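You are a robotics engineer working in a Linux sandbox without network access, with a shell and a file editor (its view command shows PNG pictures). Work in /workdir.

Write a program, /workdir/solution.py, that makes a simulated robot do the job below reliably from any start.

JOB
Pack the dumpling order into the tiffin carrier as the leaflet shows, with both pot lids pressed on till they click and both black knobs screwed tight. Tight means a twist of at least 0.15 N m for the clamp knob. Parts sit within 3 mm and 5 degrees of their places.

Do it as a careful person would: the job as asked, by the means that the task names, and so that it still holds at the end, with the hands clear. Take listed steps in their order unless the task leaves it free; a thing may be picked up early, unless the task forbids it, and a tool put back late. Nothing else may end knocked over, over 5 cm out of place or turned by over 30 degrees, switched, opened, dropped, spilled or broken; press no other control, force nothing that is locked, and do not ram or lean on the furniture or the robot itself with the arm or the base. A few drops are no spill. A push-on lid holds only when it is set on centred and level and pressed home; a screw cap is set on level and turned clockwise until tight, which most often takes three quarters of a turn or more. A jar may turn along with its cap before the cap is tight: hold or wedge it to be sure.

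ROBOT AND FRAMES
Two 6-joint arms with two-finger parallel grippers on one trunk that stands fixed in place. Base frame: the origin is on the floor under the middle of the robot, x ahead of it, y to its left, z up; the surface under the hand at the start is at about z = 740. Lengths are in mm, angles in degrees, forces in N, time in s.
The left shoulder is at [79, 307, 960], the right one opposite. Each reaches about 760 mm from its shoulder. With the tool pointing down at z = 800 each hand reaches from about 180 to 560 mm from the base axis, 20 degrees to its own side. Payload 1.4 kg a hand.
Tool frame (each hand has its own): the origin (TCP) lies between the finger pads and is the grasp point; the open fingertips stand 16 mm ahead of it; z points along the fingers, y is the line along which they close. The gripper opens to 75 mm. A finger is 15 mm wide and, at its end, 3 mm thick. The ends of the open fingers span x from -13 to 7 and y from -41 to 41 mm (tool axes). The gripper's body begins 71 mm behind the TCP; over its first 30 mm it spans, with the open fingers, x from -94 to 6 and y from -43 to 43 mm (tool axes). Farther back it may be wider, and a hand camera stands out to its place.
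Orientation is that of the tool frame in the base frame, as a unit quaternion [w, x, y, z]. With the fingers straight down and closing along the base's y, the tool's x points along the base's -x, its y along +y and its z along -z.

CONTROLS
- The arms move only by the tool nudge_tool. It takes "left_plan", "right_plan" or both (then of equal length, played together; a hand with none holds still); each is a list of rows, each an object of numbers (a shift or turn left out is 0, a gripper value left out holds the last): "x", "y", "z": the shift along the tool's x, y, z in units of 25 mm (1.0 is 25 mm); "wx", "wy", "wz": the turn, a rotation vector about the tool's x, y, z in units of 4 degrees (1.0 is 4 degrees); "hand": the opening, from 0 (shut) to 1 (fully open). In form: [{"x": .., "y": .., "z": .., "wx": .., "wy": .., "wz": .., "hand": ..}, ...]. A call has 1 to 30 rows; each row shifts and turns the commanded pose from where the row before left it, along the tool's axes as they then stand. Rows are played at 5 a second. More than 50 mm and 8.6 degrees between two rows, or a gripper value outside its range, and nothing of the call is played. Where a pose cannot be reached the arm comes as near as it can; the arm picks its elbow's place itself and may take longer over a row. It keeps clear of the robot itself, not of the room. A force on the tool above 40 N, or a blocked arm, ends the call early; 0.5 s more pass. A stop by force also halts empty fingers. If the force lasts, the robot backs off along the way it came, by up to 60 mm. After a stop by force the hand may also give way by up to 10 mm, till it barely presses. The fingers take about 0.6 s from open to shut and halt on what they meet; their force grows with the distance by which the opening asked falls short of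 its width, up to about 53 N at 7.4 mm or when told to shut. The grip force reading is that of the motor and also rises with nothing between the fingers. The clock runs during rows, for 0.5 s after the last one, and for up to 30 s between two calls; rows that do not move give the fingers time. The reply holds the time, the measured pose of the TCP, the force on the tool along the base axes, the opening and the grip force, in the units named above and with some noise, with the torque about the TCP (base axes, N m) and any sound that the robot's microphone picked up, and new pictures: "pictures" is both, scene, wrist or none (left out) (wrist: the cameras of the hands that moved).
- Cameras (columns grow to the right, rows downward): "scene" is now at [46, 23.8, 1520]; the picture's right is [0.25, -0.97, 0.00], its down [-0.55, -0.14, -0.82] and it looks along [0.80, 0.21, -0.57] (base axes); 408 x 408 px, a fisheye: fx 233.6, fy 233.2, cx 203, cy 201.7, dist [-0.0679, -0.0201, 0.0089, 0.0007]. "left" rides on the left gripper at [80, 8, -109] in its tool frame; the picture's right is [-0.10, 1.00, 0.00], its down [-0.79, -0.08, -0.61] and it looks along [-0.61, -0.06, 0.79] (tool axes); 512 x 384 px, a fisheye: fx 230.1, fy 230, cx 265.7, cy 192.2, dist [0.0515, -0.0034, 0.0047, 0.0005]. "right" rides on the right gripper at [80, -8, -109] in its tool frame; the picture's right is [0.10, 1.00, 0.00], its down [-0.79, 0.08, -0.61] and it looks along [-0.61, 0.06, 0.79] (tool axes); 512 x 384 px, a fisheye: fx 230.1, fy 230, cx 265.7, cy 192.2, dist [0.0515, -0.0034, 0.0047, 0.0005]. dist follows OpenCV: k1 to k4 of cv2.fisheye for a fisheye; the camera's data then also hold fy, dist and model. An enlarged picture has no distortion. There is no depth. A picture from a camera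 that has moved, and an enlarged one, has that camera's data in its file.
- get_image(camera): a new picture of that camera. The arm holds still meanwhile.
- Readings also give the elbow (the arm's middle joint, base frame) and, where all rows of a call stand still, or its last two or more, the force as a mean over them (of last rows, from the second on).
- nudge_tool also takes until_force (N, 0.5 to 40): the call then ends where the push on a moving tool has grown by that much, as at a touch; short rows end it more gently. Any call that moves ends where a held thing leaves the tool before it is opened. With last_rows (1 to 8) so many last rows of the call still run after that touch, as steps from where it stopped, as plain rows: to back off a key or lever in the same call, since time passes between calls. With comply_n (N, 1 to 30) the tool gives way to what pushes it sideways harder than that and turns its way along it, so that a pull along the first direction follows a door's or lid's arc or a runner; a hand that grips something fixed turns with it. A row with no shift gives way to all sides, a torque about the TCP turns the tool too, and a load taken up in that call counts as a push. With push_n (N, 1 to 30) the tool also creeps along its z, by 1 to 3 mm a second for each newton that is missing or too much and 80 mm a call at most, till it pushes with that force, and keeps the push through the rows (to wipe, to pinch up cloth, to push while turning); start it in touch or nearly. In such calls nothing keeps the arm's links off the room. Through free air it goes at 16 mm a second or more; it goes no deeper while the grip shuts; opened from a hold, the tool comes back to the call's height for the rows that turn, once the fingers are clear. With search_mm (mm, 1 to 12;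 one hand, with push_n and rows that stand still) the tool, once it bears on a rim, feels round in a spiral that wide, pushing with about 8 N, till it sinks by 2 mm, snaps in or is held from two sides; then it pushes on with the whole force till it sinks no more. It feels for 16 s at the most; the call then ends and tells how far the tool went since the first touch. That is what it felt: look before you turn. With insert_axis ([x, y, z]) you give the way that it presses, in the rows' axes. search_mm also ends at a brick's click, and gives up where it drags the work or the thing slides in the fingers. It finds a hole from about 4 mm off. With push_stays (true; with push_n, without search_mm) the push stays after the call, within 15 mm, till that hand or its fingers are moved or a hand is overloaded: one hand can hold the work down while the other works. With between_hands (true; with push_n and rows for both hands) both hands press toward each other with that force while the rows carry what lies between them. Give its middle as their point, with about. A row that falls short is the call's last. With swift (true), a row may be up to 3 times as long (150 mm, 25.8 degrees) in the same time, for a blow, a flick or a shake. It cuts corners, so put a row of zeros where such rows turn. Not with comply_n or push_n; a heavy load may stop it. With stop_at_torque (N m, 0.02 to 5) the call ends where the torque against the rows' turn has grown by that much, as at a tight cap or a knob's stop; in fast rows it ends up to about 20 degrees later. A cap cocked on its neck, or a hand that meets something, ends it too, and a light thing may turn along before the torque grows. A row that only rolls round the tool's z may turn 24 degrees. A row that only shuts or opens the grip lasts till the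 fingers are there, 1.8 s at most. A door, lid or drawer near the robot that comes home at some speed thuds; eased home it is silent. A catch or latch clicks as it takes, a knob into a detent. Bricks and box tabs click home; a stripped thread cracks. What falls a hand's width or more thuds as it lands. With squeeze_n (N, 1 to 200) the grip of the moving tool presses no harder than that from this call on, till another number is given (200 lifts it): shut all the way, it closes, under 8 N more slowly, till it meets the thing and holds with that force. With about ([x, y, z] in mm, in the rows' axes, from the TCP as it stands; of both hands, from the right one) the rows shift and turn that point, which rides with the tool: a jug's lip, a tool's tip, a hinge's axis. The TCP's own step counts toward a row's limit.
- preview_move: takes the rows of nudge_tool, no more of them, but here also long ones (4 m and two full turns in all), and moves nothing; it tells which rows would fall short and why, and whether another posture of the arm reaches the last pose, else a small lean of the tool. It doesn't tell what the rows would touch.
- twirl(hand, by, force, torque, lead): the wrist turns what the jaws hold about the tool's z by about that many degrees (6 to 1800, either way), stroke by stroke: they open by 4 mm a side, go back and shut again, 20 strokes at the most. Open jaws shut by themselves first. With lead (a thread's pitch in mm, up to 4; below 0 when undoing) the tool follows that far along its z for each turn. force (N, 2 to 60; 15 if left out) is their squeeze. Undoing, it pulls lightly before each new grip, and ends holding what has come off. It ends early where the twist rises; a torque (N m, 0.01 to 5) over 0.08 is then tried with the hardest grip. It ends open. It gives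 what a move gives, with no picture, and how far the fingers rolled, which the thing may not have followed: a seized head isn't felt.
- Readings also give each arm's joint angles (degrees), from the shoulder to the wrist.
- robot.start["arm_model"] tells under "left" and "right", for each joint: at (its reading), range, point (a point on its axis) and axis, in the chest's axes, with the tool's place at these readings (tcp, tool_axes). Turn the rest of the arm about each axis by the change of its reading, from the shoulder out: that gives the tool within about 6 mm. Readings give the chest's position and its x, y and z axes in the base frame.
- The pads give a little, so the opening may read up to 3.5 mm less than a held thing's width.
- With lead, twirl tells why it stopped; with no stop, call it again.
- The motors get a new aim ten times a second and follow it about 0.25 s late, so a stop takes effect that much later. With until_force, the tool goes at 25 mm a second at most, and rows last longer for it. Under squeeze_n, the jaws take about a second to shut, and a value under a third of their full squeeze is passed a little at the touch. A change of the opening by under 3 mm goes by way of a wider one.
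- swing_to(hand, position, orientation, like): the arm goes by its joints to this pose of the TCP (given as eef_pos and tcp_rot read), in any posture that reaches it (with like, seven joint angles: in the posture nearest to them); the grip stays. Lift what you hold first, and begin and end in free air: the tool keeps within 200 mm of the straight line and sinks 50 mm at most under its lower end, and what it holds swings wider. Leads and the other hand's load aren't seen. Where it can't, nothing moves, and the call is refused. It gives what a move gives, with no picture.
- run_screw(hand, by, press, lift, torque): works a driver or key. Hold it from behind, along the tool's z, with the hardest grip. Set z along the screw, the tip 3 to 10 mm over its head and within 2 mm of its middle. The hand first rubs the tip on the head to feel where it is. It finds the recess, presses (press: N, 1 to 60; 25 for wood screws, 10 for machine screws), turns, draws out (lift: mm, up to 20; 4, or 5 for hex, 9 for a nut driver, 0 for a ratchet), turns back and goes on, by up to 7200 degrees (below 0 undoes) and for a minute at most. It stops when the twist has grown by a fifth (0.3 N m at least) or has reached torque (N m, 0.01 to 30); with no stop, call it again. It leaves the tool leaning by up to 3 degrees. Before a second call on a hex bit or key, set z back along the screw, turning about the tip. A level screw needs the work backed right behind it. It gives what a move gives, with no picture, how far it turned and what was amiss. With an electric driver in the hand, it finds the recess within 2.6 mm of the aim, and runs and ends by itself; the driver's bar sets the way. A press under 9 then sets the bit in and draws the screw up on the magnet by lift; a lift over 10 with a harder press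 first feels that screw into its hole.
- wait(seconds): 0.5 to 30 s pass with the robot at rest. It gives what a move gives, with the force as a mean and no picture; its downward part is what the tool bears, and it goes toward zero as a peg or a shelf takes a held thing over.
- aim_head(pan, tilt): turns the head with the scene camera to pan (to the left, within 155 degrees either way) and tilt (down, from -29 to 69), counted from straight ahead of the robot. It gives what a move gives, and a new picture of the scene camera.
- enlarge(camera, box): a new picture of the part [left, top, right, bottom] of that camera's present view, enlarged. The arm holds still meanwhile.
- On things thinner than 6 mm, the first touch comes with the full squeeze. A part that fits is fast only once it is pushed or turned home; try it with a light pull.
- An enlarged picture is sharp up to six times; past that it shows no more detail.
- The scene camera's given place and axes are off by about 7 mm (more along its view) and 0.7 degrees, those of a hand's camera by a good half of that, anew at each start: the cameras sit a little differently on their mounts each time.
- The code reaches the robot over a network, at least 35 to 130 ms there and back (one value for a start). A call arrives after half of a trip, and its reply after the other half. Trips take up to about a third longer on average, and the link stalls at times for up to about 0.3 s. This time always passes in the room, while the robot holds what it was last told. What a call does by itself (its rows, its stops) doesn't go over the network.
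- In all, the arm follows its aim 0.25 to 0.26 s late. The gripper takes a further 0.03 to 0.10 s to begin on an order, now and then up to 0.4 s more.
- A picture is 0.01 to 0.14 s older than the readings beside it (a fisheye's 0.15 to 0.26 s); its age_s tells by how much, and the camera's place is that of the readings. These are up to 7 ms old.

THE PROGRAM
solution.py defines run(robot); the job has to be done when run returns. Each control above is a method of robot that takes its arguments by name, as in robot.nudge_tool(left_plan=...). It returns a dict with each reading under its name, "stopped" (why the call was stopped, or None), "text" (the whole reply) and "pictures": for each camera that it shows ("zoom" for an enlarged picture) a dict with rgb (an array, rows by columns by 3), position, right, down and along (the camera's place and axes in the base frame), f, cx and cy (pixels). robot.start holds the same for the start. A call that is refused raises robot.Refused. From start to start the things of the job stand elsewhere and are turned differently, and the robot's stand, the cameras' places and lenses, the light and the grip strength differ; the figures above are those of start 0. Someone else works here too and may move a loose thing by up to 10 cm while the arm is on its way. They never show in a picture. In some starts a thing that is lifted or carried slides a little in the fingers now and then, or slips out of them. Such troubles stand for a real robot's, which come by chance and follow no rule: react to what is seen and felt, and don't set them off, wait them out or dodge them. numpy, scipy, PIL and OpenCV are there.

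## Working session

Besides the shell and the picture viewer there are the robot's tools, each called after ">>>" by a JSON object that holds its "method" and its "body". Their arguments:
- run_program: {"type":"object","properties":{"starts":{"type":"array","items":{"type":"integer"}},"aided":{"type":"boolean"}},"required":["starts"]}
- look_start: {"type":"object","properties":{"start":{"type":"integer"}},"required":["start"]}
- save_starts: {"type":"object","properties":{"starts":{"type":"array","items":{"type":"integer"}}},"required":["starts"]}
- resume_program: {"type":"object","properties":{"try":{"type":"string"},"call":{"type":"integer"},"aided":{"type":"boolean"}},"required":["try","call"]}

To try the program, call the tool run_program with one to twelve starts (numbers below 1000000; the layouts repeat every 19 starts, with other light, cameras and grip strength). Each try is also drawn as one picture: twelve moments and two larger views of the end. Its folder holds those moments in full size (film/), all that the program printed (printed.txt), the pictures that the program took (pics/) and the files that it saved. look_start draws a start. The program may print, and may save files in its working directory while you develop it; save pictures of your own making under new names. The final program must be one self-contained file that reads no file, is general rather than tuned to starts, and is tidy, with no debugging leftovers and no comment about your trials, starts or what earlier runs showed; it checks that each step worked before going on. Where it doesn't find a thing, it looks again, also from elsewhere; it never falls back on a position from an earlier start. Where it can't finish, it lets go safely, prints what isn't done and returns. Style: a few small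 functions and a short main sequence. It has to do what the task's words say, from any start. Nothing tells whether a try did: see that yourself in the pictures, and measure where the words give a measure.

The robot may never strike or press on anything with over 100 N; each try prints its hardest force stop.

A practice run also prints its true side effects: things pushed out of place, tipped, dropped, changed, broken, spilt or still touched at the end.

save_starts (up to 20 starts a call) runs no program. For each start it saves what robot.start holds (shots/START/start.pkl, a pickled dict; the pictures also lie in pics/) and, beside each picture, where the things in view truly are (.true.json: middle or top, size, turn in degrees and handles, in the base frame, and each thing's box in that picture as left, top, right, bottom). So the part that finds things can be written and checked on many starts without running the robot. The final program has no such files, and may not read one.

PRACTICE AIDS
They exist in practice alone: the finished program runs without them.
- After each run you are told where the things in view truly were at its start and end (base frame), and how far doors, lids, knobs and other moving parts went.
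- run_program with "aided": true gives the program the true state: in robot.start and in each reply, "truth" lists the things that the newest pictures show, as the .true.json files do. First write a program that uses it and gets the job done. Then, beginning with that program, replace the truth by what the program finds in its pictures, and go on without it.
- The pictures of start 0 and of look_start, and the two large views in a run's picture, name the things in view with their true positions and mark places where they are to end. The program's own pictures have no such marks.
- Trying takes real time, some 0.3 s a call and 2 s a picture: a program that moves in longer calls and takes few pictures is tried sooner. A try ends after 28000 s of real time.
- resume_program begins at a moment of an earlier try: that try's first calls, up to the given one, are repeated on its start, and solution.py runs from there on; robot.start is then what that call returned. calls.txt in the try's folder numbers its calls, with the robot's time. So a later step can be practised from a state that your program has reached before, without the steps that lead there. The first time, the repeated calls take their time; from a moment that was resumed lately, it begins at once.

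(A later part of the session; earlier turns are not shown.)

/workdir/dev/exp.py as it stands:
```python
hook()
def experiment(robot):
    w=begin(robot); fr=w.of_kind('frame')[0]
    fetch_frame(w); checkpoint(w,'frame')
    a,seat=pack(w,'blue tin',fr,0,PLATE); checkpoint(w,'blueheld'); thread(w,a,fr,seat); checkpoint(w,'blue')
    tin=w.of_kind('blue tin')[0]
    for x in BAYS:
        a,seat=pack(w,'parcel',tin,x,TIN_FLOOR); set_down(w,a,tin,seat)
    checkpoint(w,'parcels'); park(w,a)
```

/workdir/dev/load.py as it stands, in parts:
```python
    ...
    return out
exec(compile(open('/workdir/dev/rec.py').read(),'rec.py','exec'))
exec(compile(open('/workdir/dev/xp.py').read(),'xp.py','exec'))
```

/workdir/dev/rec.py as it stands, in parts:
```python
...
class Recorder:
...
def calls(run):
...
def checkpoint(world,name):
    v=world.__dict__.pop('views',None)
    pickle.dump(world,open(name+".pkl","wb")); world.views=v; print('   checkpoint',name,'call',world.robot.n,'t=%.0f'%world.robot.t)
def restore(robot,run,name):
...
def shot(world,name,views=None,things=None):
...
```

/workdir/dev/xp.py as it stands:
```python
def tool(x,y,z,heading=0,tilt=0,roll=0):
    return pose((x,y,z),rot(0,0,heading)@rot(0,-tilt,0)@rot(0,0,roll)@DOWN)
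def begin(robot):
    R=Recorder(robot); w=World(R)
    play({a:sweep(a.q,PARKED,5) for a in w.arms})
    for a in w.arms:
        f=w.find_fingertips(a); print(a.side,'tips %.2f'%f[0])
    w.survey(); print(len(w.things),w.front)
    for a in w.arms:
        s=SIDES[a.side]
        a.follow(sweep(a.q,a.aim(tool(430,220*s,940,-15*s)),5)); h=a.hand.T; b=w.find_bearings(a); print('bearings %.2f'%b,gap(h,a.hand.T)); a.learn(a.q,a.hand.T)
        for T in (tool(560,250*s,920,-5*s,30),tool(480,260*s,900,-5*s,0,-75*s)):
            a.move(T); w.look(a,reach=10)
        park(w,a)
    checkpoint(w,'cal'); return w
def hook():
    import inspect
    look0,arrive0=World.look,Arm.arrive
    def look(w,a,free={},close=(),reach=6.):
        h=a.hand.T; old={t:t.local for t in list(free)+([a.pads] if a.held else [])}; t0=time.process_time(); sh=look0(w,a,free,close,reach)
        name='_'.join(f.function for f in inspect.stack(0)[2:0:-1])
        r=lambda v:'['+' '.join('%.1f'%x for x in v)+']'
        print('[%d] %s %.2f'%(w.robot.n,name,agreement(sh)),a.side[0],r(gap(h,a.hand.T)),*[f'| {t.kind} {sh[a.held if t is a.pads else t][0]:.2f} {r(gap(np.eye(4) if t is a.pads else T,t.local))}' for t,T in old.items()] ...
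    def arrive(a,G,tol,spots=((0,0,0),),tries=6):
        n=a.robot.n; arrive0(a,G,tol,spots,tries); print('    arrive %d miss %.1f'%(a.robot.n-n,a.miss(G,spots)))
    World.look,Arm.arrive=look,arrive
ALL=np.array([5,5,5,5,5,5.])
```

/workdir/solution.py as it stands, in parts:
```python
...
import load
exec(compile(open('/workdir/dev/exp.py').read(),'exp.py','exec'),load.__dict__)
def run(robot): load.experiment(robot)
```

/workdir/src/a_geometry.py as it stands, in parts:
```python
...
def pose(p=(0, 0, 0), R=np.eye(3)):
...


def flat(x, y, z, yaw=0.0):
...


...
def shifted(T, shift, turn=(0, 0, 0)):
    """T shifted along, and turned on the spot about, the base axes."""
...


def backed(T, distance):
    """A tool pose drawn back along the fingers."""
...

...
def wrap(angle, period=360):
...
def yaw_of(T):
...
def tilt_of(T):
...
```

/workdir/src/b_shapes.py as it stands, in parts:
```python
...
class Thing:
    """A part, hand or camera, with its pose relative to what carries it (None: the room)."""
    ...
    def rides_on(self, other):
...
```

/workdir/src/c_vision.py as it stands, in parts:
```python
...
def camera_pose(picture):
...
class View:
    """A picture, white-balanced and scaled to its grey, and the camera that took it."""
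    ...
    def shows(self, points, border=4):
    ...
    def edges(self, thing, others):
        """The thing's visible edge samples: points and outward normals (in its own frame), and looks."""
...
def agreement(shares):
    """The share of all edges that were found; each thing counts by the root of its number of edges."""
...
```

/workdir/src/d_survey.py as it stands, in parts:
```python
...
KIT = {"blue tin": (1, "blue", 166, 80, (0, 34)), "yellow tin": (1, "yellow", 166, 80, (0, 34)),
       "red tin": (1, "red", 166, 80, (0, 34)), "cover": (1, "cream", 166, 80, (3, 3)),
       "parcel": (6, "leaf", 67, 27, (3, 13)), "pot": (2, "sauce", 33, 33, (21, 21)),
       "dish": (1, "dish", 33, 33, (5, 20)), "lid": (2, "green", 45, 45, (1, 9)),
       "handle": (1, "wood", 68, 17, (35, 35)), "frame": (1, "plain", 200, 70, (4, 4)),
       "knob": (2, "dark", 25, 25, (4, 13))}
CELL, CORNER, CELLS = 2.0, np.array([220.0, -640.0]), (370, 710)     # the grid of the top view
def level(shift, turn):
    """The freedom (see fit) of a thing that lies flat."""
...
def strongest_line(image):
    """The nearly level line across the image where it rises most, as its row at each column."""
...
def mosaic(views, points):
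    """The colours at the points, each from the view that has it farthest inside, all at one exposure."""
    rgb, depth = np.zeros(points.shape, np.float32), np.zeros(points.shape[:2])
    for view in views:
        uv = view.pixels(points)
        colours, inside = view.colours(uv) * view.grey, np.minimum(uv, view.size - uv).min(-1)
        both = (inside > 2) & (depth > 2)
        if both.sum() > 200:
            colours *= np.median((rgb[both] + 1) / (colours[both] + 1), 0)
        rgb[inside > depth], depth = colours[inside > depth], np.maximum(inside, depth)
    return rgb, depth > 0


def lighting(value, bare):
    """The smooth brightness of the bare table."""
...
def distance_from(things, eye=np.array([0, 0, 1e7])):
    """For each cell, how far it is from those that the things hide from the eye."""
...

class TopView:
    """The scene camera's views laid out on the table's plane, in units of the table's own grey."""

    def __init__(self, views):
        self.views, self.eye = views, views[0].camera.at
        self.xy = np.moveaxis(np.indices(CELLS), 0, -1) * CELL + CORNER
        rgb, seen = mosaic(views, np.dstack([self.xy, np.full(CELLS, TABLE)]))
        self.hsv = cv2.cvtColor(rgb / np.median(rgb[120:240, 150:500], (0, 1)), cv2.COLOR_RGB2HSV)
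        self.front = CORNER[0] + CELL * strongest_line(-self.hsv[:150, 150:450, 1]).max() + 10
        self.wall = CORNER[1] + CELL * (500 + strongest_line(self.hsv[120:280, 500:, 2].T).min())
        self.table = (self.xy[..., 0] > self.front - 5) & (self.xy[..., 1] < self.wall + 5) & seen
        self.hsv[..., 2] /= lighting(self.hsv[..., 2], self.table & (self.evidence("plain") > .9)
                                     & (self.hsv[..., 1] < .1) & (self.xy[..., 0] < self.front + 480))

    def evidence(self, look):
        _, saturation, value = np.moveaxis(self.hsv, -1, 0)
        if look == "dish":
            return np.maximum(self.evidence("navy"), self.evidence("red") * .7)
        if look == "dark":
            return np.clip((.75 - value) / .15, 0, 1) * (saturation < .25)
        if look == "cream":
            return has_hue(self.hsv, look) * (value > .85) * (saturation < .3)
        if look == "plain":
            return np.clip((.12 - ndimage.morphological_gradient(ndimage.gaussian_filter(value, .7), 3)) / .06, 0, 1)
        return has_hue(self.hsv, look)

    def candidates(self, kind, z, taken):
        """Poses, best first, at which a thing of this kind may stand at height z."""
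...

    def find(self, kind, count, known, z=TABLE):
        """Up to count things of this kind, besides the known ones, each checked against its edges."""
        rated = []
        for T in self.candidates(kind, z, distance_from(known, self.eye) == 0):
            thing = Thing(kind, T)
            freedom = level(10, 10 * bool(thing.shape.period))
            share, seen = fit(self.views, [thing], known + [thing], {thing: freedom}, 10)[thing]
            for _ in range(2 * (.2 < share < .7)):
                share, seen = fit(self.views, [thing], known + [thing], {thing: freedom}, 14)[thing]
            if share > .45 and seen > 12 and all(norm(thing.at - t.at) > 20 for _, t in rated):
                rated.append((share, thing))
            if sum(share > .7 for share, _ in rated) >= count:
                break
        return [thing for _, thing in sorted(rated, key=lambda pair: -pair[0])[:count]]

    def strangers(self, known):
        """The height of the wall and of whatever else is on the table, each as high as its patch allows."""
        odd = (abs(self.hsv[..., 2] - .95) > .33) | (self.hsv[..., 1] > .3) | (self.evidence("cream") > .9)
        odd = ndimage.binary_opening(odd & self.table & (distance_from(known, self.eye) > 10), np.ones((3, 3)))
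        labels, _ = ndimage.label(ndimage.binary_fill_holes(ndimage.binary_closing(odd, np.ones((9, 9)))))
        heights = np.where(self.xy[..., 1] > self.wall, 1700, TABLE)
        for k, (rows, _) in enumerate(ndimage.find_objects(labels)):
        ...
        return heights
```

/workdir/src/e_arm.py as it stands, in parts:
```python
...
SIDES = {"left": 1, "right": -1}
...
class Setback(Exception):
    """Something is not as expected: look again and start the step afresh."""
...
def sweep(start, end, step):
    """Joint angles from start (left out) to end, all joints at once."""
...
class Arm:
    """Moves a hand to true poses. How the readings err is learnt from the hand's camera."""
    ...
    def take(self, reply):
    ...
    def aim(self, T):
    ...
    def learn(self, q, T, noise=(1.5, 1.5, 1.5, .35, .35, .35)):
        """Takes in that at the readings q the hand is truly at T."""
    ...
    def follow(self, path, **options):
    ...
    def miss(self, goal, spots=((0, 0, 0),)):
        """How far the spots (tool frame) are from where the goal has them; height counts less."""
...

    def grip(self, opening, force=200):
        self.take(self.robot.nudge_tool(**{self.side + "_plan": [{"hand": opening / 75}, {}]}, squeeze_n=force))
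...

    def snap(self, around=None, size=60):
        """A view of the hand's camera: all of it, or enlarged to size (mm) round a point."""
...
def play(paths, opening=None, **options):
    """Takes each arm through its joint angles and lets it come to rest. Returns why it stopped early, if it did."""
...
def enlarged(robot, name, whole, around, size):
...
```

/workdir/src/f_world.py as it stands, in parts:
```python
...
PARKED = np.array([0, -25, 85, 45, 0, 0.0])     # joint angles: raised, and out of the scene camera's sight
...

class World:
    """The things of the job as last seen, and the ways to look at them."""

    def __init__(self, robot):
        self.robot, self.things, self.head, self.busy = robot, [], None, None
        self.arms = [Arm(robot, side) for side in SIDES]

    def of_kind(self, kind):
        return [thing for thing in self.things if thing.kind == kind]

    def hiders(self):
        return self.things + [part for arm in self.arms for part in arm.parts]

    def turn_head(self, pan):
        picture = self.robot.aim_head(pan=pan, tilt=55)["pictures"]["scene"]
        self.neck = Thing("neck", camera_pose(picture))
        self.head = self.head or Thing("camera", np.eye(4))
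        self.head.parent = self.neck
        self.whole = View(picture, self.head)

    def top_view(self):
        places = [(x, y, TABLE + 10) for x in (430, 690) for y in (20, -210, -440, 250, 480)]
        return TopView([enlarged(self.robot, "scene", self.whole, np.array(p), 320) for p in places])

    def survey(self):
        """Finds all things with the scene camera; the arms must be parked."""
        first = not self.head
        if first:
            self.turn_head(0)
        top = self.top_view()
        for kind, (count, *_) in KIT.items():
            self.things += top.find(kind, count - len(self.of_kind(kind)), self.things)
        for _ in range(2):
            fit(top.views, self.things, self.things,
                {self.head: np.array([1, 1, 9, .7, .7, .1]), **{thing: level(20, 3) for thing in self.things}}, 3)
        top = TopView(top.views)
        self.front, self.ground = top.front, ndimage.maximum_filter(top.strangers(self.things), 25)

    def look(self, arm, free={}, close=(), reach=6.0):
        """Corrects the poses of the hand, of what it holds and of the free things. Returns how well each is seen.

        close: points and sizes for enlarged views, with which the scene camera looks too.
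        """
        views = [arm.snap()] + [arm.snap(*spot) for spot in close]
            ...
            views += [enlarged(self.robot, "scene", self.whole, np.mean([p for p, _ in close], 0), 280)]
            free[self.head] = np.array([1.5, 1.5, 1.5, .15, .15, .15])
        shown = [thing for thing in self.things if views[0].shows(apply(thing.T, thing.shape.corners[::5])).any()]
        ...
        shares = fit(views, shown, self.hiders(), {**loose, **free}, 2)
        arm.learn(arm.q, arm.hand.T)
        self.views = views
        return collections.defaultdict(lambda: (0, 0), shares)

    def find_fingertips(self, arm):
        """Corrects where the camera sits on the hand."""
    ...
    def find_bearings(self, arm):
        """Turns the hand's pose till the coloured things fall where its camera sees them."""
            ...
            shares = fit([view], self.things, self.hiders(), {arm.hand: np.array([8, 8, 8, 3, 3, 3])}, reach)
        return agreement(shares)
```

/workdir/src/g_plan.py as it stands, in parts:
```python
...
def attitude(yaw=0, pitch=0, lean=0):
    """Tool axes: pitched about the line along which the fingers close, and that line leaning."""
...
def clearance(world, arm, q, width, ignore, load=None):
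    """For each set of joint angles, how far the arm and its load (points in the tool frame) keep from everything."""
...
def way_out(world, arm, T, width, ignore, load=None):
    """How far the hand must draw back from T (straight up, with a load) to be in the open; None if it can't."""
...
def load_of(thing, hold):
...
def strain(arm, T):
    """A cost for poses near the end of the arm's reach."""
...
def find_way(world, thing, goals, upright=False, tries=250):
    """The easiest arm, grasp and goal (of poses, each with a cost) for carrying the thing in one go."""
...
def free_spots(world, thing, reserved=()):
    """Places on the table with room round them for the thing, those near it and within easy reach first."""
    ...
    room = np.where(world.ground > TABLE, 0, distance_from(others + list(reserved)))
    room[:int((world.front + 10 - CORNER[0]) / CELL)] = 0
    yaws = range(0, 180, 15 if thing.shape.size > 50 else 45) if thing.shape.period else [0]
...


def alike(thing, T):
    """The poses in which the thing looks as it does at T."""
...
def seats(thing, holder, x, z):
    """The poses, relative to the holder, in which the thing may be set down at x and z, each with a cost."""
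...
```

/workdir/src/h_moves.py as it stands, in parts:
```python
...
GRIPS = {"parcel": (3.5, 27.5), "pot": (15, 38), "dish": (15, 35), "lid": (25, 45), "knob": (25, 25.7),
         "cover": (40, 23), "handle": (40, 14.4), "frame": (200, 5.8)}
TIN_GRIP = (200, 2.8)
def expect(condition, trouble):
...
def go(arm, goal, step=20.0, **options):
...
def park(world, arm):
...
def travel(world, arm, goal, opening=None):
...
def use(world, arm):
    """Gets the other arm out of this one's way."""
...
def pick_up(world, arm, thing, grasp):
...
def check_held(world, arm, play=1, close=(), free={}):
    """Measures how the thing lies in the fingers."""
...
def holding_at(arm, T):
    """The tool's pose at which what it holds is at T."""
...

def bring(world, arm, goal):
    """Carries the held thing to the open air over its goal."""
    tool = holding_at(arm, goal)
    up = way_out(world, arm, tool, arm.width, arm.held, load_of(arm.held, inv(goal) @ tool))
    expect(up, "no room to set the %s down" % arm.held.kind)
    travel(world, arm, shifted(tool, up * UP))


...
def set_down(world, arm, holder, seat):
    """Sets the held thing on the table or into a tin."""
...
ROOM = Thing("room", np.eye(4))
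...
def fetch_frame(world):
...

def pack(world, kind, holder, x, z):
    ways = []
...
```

```bash
cd /workdir; cp -r src src_bak1; python3 - <<'EOF'
import re
p='src/d_survey.py'; s=open(p).read()
a=s.index('class TopView:'); b=s.index('    def evidence')
s=s[:a]+'''class TopView:
    """One camera's views laid out on the table's plane, in units of the table's own grey."""

    def __init__(self, views, bounds=None):
        self.views, self.eye = views, views[0].camera.at
        self.xy = np.moveaxis(np.indices(CELLS), 0, -1) * CELL + CORNER
        rgb, seen = mosaic(views, np.dstack([self.xy, np.full(CELLS, TABLE)]))
        middle = np.s_[120:240, 150:500]
        self.hsv = cv2.cvtColor(rgb / np.median(rgb[middle][seen[middle]], 0), cv2.COLOR_RGB2HSV)
        self.bounds = front, wall = bounds or (
            CORNER[0] + CELL * strongest_line(-self.hsv[:150, 150:450, 1]).max() + 10,
            CORNER[1] + CELL * (500 + strongest_line(self.hsv[120:280, 500:, 2].T).min()))
        self.table = (self.xy[..., 0] > front - 5) & (self.xy[..., 1] < wall + 5) & seen
        self.hsv[..., 2] /= lighting(self.hsv[..., 2], self.table & (self.evidence("plain") > .9)
                                     & (self.hsv[..., 1] < .1) & (self.xy[..., 0] < front + 480))

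'''+s[b:]
s=s.replace('''    def find(self, kind, count, known, z=TABLE):
        """Up to count things of this kind, besides the known ones, each checked against its edges."""
        rated = []
        for T in self.candidates(kind, z, distance_from(known, self.eye) == 0):''','''    def find(self, kind, count, known, z=TABLE, among=False):
        """Up to count more things of this kind, beside (or among) the known ones, each checked against its edges."""
        rated, taken = [], [thing for thing in known if thing.kind == kind and thing.at[2] > z - 9 or not among]
        for T in self.candidates(kind, z, distance_from(taken, self.eye) == 0) if count else ():''')
s=s.replace("np.where(self.xy[..., 1] > self.wall, 1700, TABLE)","np.where(self.xy[..., 1] > self.bounds[1], 1700, TABLE)")
s=s.replace("np.minimum(uv, view.size - uv).min(-1)\n","np.minimum(uv, view.size - uv).min(-1) * view.shows(points, 0)\n")
open(p,'w').write(s)

p='src/f_world.py'; s=open(p).read()
a=s.index('    def __init__'); b=s.index('    def look(')
s=s[:a]+'''    def __init__(self, robot):
        self.robot, self.things, self.bounds, self.busy = robot, [], None, None
        self.arms = [Arm(robot, side) for side in SIDES]
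        picture = robot.aim_head(pan=0, tilt=55)["pictures"]["scene"]
        self.head = Thing("camera", camera_pose(picture))
        self.whole = View(picture, self.head)

    def of_kind(self, kind):
        return [thing for thing in self.things if thing.kind == kind]

    def hiders(self):
        return self.things + [part for arm in self.arms for part in arm.parts]

    def missing(self):
        return {kind: KIT[kind][0] - len(self.of_kind(kind)) for kind in KIT if len(self.of_kind(kind)) < KIT[kind][0]}

    def stack(self):
        """The frame and the tins and cover on it, from the bottom up."""
        return sorted((thing for thing in self.things if thing.kind in STACK
                       and (thing.kind == "frame" or thing.parent in self.things)), key=lambda thing: thing.at[2])

    def forget(self, thing):
        self.things = [other for other in self.things if not other.rides_on(thing)]

    def survey(self):
        """Checks the known things and seeks the others with the scene camera; the arms must be parked."""
        places = [(x, y, TABLE + 10) for x in (430, 690) for y in (20, -210, -440, 250, 480)]
        views = [enlarged(self.robot, "scene", self.whole, np.array(p), 320) for p in places]
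        top, known = TopView(views, self.bounds), {thing: level(2, 1) for thing in self.things if not thing.parent}
        self.review(top, fit(views, self.things, self.hiders(), {self.head: SCENE_PLAY, **known}, 5))
        self.seek(top)
        if not self.bounds:
            for _ in range(2):
                fit(views, self.things, self.things,
                    {self.head: np.array([1, 1, 9, .7, .7, .1]), **{thing: level(20, 3) for thing in self.things}}, 3)
            top = TopView(views)
            self.bounds, self.ground = top.bounds, ndimage.maximum_filter(top.strangers(self.things), 25)

    def review(self, top, shares):
        """Forgets the loose things that are no longer where they were, and follows the carrier if it was moved."""
        stack = self.stack()
        for thing, (share, seen) in shares.items():
            if not thing.parent and thing not in stack[:len(stack) > 1] and share < .4 and seen > 8:
                self.forget(thing)
        if len(stack) > 1 and shares[stack[-1]][0] < .35:
            others = [thing for thing in self.things if not thing.rides_on(stack[0])]
            for found in top.find(stack[-1].kind, 1, others, stack[-1].at[2]):
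                turn = yaw_of(stack[0].T) + wrap(yaw_of(found.T) - yaw_of(stack[0].T), 180)
                stack[0].T = flat(*found.at[:2], TABLE, turn)

    def seek(self, top):
        """Seeks what is missing on the bare table, then in tins and on the carrier."""
        for kind, count in self.missing().items():
            self.things += top.find(kind, count, self.things)
        floors = [thing.at[2] + TIN_FLOOR for thing in self.stack()[1:]]
        for z in [TABLE + TIN_FLOOR] + floors[-1:] if self.bounds else ():
            for kind, count in self.missing().items():
                self.things += top.find(kind, count, self.things, z, among=True)

'''+s[b:]
s=s.replace("free[self.head] = np.array([1.5, 1.5, 1.5, .15, .15, .15])","free[self.head] = SCENE_PLAY")
s=s.replace("\n\n\nclass World:",'''
SCENE_PLAY = np.array([1.5, 1.5, 1.5, .15, .15, .15])
STACK = ("frame", "blue tin", "yellow tin", "red tin", "cover")


class World:''')
open(p,'w').write(s)
for p in ('src/g_plan.py','src/h_moves.py'):
    s=open(p).read(); s=s.replace('world.front','world.bounds[0]'); open(p,'w').write(s)
EOF
grep -n "bounds\[0\]" src/*.py | wc -l
python3 - <<'EOF'
import sys; sys.path.insert(0,'/workdir/dev')
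from load import *
for n,name,k,r,dt in calls('017')[32:46]:
    pl=k.get('right_plan',[])
    print(n,name,len(pl),np.array(r.get('right_eef_pos',[])),r.get('right_wrist_force'),r.get('right_gripper_width'),np.array(r.get('right_joint angles',[])))
print(calls('017')[37][3]['text'])
EOF
```

```text
5
33 nudge_tool 6 [367.7  39.5 788. ] [0.5, 0.0, 1.2] 39.0 [ 50.7  62.2   0.   54.2  66.2  87.5 -44.3]
34 get_image 0 [] None None []
35 nudge_tool 6 [365.   39.6 758.9] [-0.5, -0.6, 0.2] 39.0 [ 51.   64.8   0.   56.   62.3  87.4 -44.6]
36 nudge_tool 6 [368.4  42.2 764.6] [-0.1, 0.5, 0.5] 39.0 [ 51.   63.7   0.   56.7  61.3  87.9 -44.5]
37 nudge_tool 6 [365.6  38.6 759. ] [0.8, 1.5, -0.3] 39.0 [ 51.   64.6   0.   56.4  62.   87.7 -44.7]
38 nudge_tool 2 [365.8  39.3 757.6] [0.4, 0.0, -0.8] 24.6 [ 50.9  64.9   0.   56.1  61.9  87.5 -44.7]
39 nudge_tool 6 [366.5  39.9 791.8] [1.1, 1.0, -0.6] 24.6 [ 50.9  62.3   0.   53.2  67.4  87.5 -44.6]
40 get_image 0 [] None None []
41 nudge_tool 19 [ 433.4 -234.3  790.7] [1.0, 0.4, -0.1] 24.6 [ 15.9  40.2   0.   95.   48.2  89.1 -71.2]
42 get_image 0 [] None None []
43 nudge_tool 7 [ 433.2 -234.2  765.3] [-0.1, 0.1, -0.4] 24.6 [ 16.1  43.5   0.   96.   44.1  89.6 -70.6]
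44 nudge_tool 5 [ 432.9 -233.7  754.1] [-0.3, 0.4, 0.3] 24.6 [ 16.2  44.9   0.   96.4  42.4  89.6 -70.6]
45 nudge_tool 2 [ 432.7 -234.   753.6] [0.6, 0.8, 0.1] 34.6 [ 16.2  44.9   0.   96.5  42.2  89.8 -70.6]
46 nudge_tool 8 [ 435.3 -230.7  810. ] [-0.5, 0.4, 0.3] 34.6 [ 16.5  38.5   0.   93.   51.7  89.5 -70.2]
time: 67.4
left_eef_pos: [371.2, 299.8, 1269.9]
left_tcp_rot: [0.609, 0.001, 0.793, -0.003]
left_wrist_force: [0.4, 0.8, 0.3]
left_mean force: [-0.08, 0.05, 0.29]
left_torque: [0.02, 0.06, 0.02]
left_gripper_width: 74.9
left_gripper_force: 0.0
left_joint angles: [-0.2, -25.0, 0.0, 84.9, 45.0, 89.5, 0.0]
left_elbow: [-32.0, 300.0, 1198.8]
right_eef_pos: [365.8, 39.3, 757.6]
right_tcp_rot: [0.027, 0.74, -0.671, -0.021]
right_wrist_force: [0.4, 0.0, -0.8]
right_mean force: [-0.08, 0.26, 0.33]
right_torque: [0.01, -0.02, -0.01]
right_gripper_width: 24.6
right_gripper_force: 2.5
right_joint angles: [50.9, 64.9, 0.0, 56.1, 61.9, 87.5, -44.7]
right_elbow: [223.1, -99.1, 1071.8]
right joints allow a turn about the tool's z of: [170.0, -70.0]
chest position: [0.0, 0.0, 959.9]
chest axes: [[1.0, 0.0, 0.0], [0.0, 1.0, 0.0], [0.0, 0.0, 1.0]]
head pan, tilt: [0.0, 55.0]
```

```bash
cd /workdir; python3 - <<'EOF'
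p='src/h_moves.py'; s=open(p).read()
a=s.index('def pack(world')
s=s[:a].rstrip()+'\n\n\n'
open(p,'w').write(s)
open('src/i_main.py','w').write('''# ---------------------------------------------------------------- the job

Step = collections.namedtuple("Step", "kind holder x z")
LEAFLET = [Step("blue tin", "frame", 0, PLATE), *(Step("parcel", "blue tin", x, TIN_FLOOR) for x in BAYS),
           Step("yellow tin", "frame", 0, PLATE + TIN_HEIGHT), *(Step("parcel", "yellow tin", x, TIN_FLOOR) for x in BAYS),
           Step("red tin", "frame", 0, PLATE + 2 * TIN_HEIGHT), Step("dish", "red tin", 0, TIN_FLOOR),
           *(Step("pot", "red tin", x, TIN_FLOOR) for x in RINGS), *(Step("lid", "red tin", x, 17) for x in RINGS),
           Step("cover", "frame", 0, 110), Step("handle", "frame", 0, 112.5),
           *(Step("knob", "frame", x, 147) for x in (-ROD, ROD))]


def fills(thing, step):
    """Whether the thing lies at the step's place."""
    if thing.kind != step.kind or not thing.parent or thing.parent.kind != step.holder:
        return False
    turn = wrap(yaw_of(thing.local) - 90 * (thing.kind == "parcel"), 180) * bool(thing.shape.period)
    return norm(thing.local[:3, 3] - (step.x, 0, step.z)) < 2.4 and abs(turn) < 4


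def open_steps(world):
    return [step for step in LEAFLET if not any(fills(thing, step) for thing in world.things)]


def choose(world, step):
    """The thing that is easiest to bring to the step's place, with its way and its seat."""
    holder, choices = world.of_kind(step.holder)[0], []
    for thing in world.of_kind(step.kind):
        if not any(fills(thing, other) for other in LEAFLET):
            options = seats(thing, holder, step.x, step.z)
            way = find_way(world, thing, [(holder.T @ T, cost) for T, cost in options], step.kind == "knob")
            if way:
                choices.append((way.cost - 99 * bool(thing.parent), thing, way, options[way.goal][0]))
    expect(choices, "no %s can be brought" % step.kind)
    return min(choices, key=lambda choice: choice[0])[1:]


def pack(world, step):
    thing, way, seat = choose(world, step)
    holder = world.of_kind(step.holder)[0]
    pick_up(world, way.arm, thing, way.grasp)
    (thread if step.holder == "frame" else set_down)(world, way.arm, holder, seat)
    expect(fills(thing, step), "the %s is not in its place" % step.kind)


def outlook(arm, x, y, z, pitch=0, roll=0):
    """A pose from which the hand's camera overlooks the table; y and roll count toward the arm's own side."""
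    side = SIDES[arm.side]
    return pose((x, y * side, z), attitude(-8 * side, pitch) @ rot(0, 0, roll * side))


def get_ready(world):
    """Finds the parts, and learns where the hands and their cameras truly are."""
    play({arm: sweep(arm.q, PARKED, 5) for arm in world.arms})
    world.survey()
    for arm in world.arms:
        world.find_fingertips(arm)
        arm.follow(sweep(arm.q, arm.aim(outlook(arm, 430, 220, 940)), 5))
        world.find_bearings(arm)
        for T in (outlook(arm, 560, 250, 920, pitch=30), outlook(arm, 480, 260, 900, roll=75)):
            travel(world, arm, T)
            world.look(arm, reach=10)
        park(world, arm)


def lay_down(world, arm):
    """Puts the held thing on the nearest free spot that the hand reaches."""
    thing = arm.held
    for spot in itertools.islice(free_spots(world, thing), 60):
        for T in sorted(alike(thing, spot), key=lambda T: strain(arm, holding_at(arm, T))):
            if np.isfinite(strain(arm, holding_at(arm, T))) and clearance_over(world, arm, T):
                return set_down(world, arm, ROOM, T)
    raise Setback("no room for the %s" % thing.kind)


def withdraw(world, arm):
    """Ends whatever the hand was doing: it lays down what it still holds, opens and parks."""
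    thing = arm.held
    if thing:
        force, width = GRIPS.get(thing.kind, TIN_GRIP)
        if arm.grip(0, force) > max(width - 5, 1.2):
            go(arm, shifted(arm.hand.T, (clearance_over(world, arm, thing.T) or 20) * UP), 6)
            check_held(world, arm, 5)
            lay_down(world, arm)
        else:
            arm.held = None
            world.forget(thing)
    if abs(arm.target - PARKED).max() > 5:
        arm.grip(min(arm.width + 8, 75))
        if clearance(world, arm, arm.q[None], arm.width, None)[0] < WIDE:
            go(arm, backed(arm.hand.T, 40), 8)
        park(world, arm)
        arm.reset()


def find_missing(world):
    """Looks for what the scene camera didn't find with the hands' cameras."""
    for arm, (x, y) in itertools.product(world.arms, ((480, 120), (480, 380), (380, 200))):
        if world.missing():
            use(world, arm)
            travel(world, arm, outlook(arm, x, y, 960, pitch=15), 75)
            world.look(arm)
            world.seek(TopView([arm.snap()], world.bounds))
    expect(not world.missing(), "not found: %s" % ", ".join(world.missing()))


def take_stock(world):
    for arm in world.arms:
        withdraw(world, arm)
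    world.survey()
    find_missing(world)


def frame_is_near(world):
    frame = world.of_kind("frame")[0]
    return (frame.at[0] < max(world.bounds[0] + 42, 430) + 20 and abs(frame.at[1]) < 50
            and abs(wrap(yaw_of(frame.T) - 90, 180)) < 15)


def work(world):
    """Does the open steps in order, and takes stock after each setback. Returns when done or getting nowhere."""
    setbacks, unsure = collections.Counter(), bool(world.missing())
    while (steps := open_steps(world)) and setbacks[steps[0]] < 6:
        try:
            if unsure:
                take_stock(world)
                unsure = False
            elif len(world.stack()) == 1 and not frame_is_near(world):
                fetch_frame(world)
            else:
                pack(world, steps[0])
        except (Setback, world.robot.Refused) as trouble:
            print("Setback:", trouble)
            setbacks[steps[0]] += 1
            unsure = True


def run(robot):
    world = World(robot)
    get_ready(world)
    work(world)
    for arm in world.arms:
        withdraw(world, arm)
    for step in open_steps(world):
        print("Not done: %s in the %s" % step[:2])
''')
p='src/h_moves.py'; s=open(p).read()
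s=s.replace('''def bring(world, arm, goal):
    """Carries the held thing to the open air over its goal."""
    tool = holding_at(arm, goal)
    up = way_out(world, arm, tool, arm.width, arm.held, load_of(arm.held, inv(goal) @ tool))
    expect(up, "no room to set the %s down" % arm.held.kind)
    travel(world, arm, shifted(tool, up * UP))
''','''def clearance_over(world, arm, T):
    """How far above T the held thing is in the open; None if the hand can't lift it there."""
    tool = holding_at(arm, T)
    return way_out(world, arm, tool, arm.width, arm.held, load_of(arm.held, inv(T) @ tool))


def bring(world, arm, goal):
    """Carries the held thing to the open air over its goal."""
    up = clearance_over(world, arm, goal)
    expect(up, "no room to set the %s down" % arm.held.kind)
    travel(world, arm, holding_at(arm, shifted(goal, up * UP)))
''')
open(p,'w').write(s)
p='src/e_arm.py'; s=open(p).read()
s=s.replace('''    def grip(self''','''    def reset(self):
        """Sets the commanded pose anew, as after a stop it is only roughly known."""
        x, y, z, w = Rotation.from_matrix(self.command[:3, :3]).as_quat().tolist()
        self.take(self.robot.swing_to(hand=self.side, position=self.command[:3, 3].tolist(), orientation=[w, x, y, z]))
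        self.bias = np.zeros(6)

    def grip(self''')
open(p,'w').write(s)
p='src/f_world.py'; s=open(p).read()
s=s.replace('''        return agreement(shares)
''','''        arm.learn(arm.q, arm.hand.T)
        return agreement(shares)
''')
open(p,'w').write(s)
open('dev/xp.py','w').write('''def tool(x,y,z,heading=0,tilt=0,roll=0):
    return pose((x,y,z),rot(0,0,heading)@rot(0,-tilt,0)@rot(0,0,roll)@DOWN)
fmt=lambda v:'['+' '.join('%.1f'%x for x in v)+']'
def hook():
    import inspect,traceback
    g=globals(); look0,arrive0,survey0=World.look,Arm.arrive,World.survey
    def look(w,a,free={},close=(),reach=6.):
        h=a.hand.T; old={t:t.local for t in list(free)+([a.pads] if a.held else [])}; sh=look0(w,a,free,close,reach)
        name='_'.join(f.function for f in inspect.stack(0)[2:0:-1])
        print('[%d] %s %.2f'%(w.robot.n,name,agreement(sh)),a.side[0],fmt(gap(h,a.hand.T)),*[f'| {t.kind} {sh[a.held if t is a.pads else t][0]:.2f} {fmt(gap(np.eye(4) if t is a.pads else T,t.local))}' for t,T in old.items()],
              *['LOW %s %.2f/%d'%(t.kind,*v) for t,v in sh.items() if v[0]<.25 and v[1]>25],flush=True); shot(w,name); return sh
    def arrive(a,G,tol,spots=((0,0,0),),tries=6):
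        n=a.robot.n; arrive0(a,G,tol,spots,tries); print('    arrive %d miss %.1f'%(a.robot.n-n,a.miss(G,spots)),fmt(gap(G,a.hand.T)) if a.miss(G,spots)>tol else '')
    def survey(w):
        old={t:t.at for t in w.things}; survey0(w)
        print('[%d] survey'%w.robot.n,len(w.things),w.missing(),*(['new %s %s'%(t.kind,fmt([*t.at,yaw_of(t.T)])) for t in w.things if t not in old] if old else []),*['gone %s %s'%(t.kind,fmt(p)) for t,p in old.items() if t not in w.things],flush=True)
    World.look,Arm.arrive,World.survey=look,arrive,survey
    def wrapf(name,before=None,after=None):
        f=g[name]
        def h(*a,**k):
            if before: before(*a,**k)
            r=f(*a,**k)
            if after: after(*a,**k)
            return r
        g[name]=h
    def bp(w,step): print('== step',LEAFLET.index(step),step.kind,step.x,flush=True); checkpoint(w,'s%d_%d'%(LEAFLET.index(step),w.robot.n))
    wrapf('pack',bp)
    wrapf('fetch_frame',lambda w:checkpoint(w,'fetch_%d'%w.robot.n))
    wrapf('draw_frame',lambda w,f,p:(print('== draw',fmt([*f.at,yaw_of(f.T)]),'->',fmt(p[-1][:2,3])),checkpoint(w,'draw_%d'%w.robot.n)),lambda w,f,p:print('   frame',fmt([*f.at,yaw_of(f.T)])))
    wrapf('take_stock',lambda w:checkpoint(w,'stock_%d'%w.robot.n))
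    wrapf('pick_up',lambda w,a,t,gr:print('-- pick',t.kind,fmt([*t.at,yaw_of(t.T)]),a.side,'cost %.1f tilt %.0f'%(gr.cost,180-tilt_of(t.T@gr.pick)),fmt(gr.hold[:3,3]),flush=True),lambda w,a,t,gr:print('   width',a.width))
    def al(w,a,holder,seat): t=a.held; g['_last']=t
    wrapf('let_go',al,lambda w,a,holder,seat:print('-- lies',_last.kind,fmt([*_last.local[:3,3],yaw_of(_last.local)]),'world',fmt([*_last.at,yaw_of(_last.T)]),flush=True))
def final(w):
    print('t=%.0f calls %d'%(w.robot.t,w.robot.n)); checkpoint(w,'end')
    for t in w.things:
        if t.parent or t.kind=='frame': print('  ',t.kind,fmt([*t.at,yaw_of(t.T)]),fmt([*t.local[:3,3],yaw_of(t.local)]))
ALL=np.array([5,5,5,5,5,5.])
''')
open('dev/exp.py','w').write('''hook()
def experiment(robot):
    del LEAFLET[4:]
    w=World(Recorder(robot)); get_ready(w); work(w)
    for a in w.arms: withdraw(w,a)
    final(w)
''')
p='dev/rec.py'; s=open(p).read()
s=s.replace("print('   checkpoint',name,'call',world.robot.n,'t=%.0f'%world.robot.t)","pass")
open(p,'w').write(s)
p='dev/load.py'; s=open(p).read()
open(p,'w').write(s)
EOF
grep -n "def run" -r src dev/*.py; cd dev; python3 -c "from load import *; print(len(LEAFLET))"
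```

```text
src/i_main.py:137:def run(robot):
18
```

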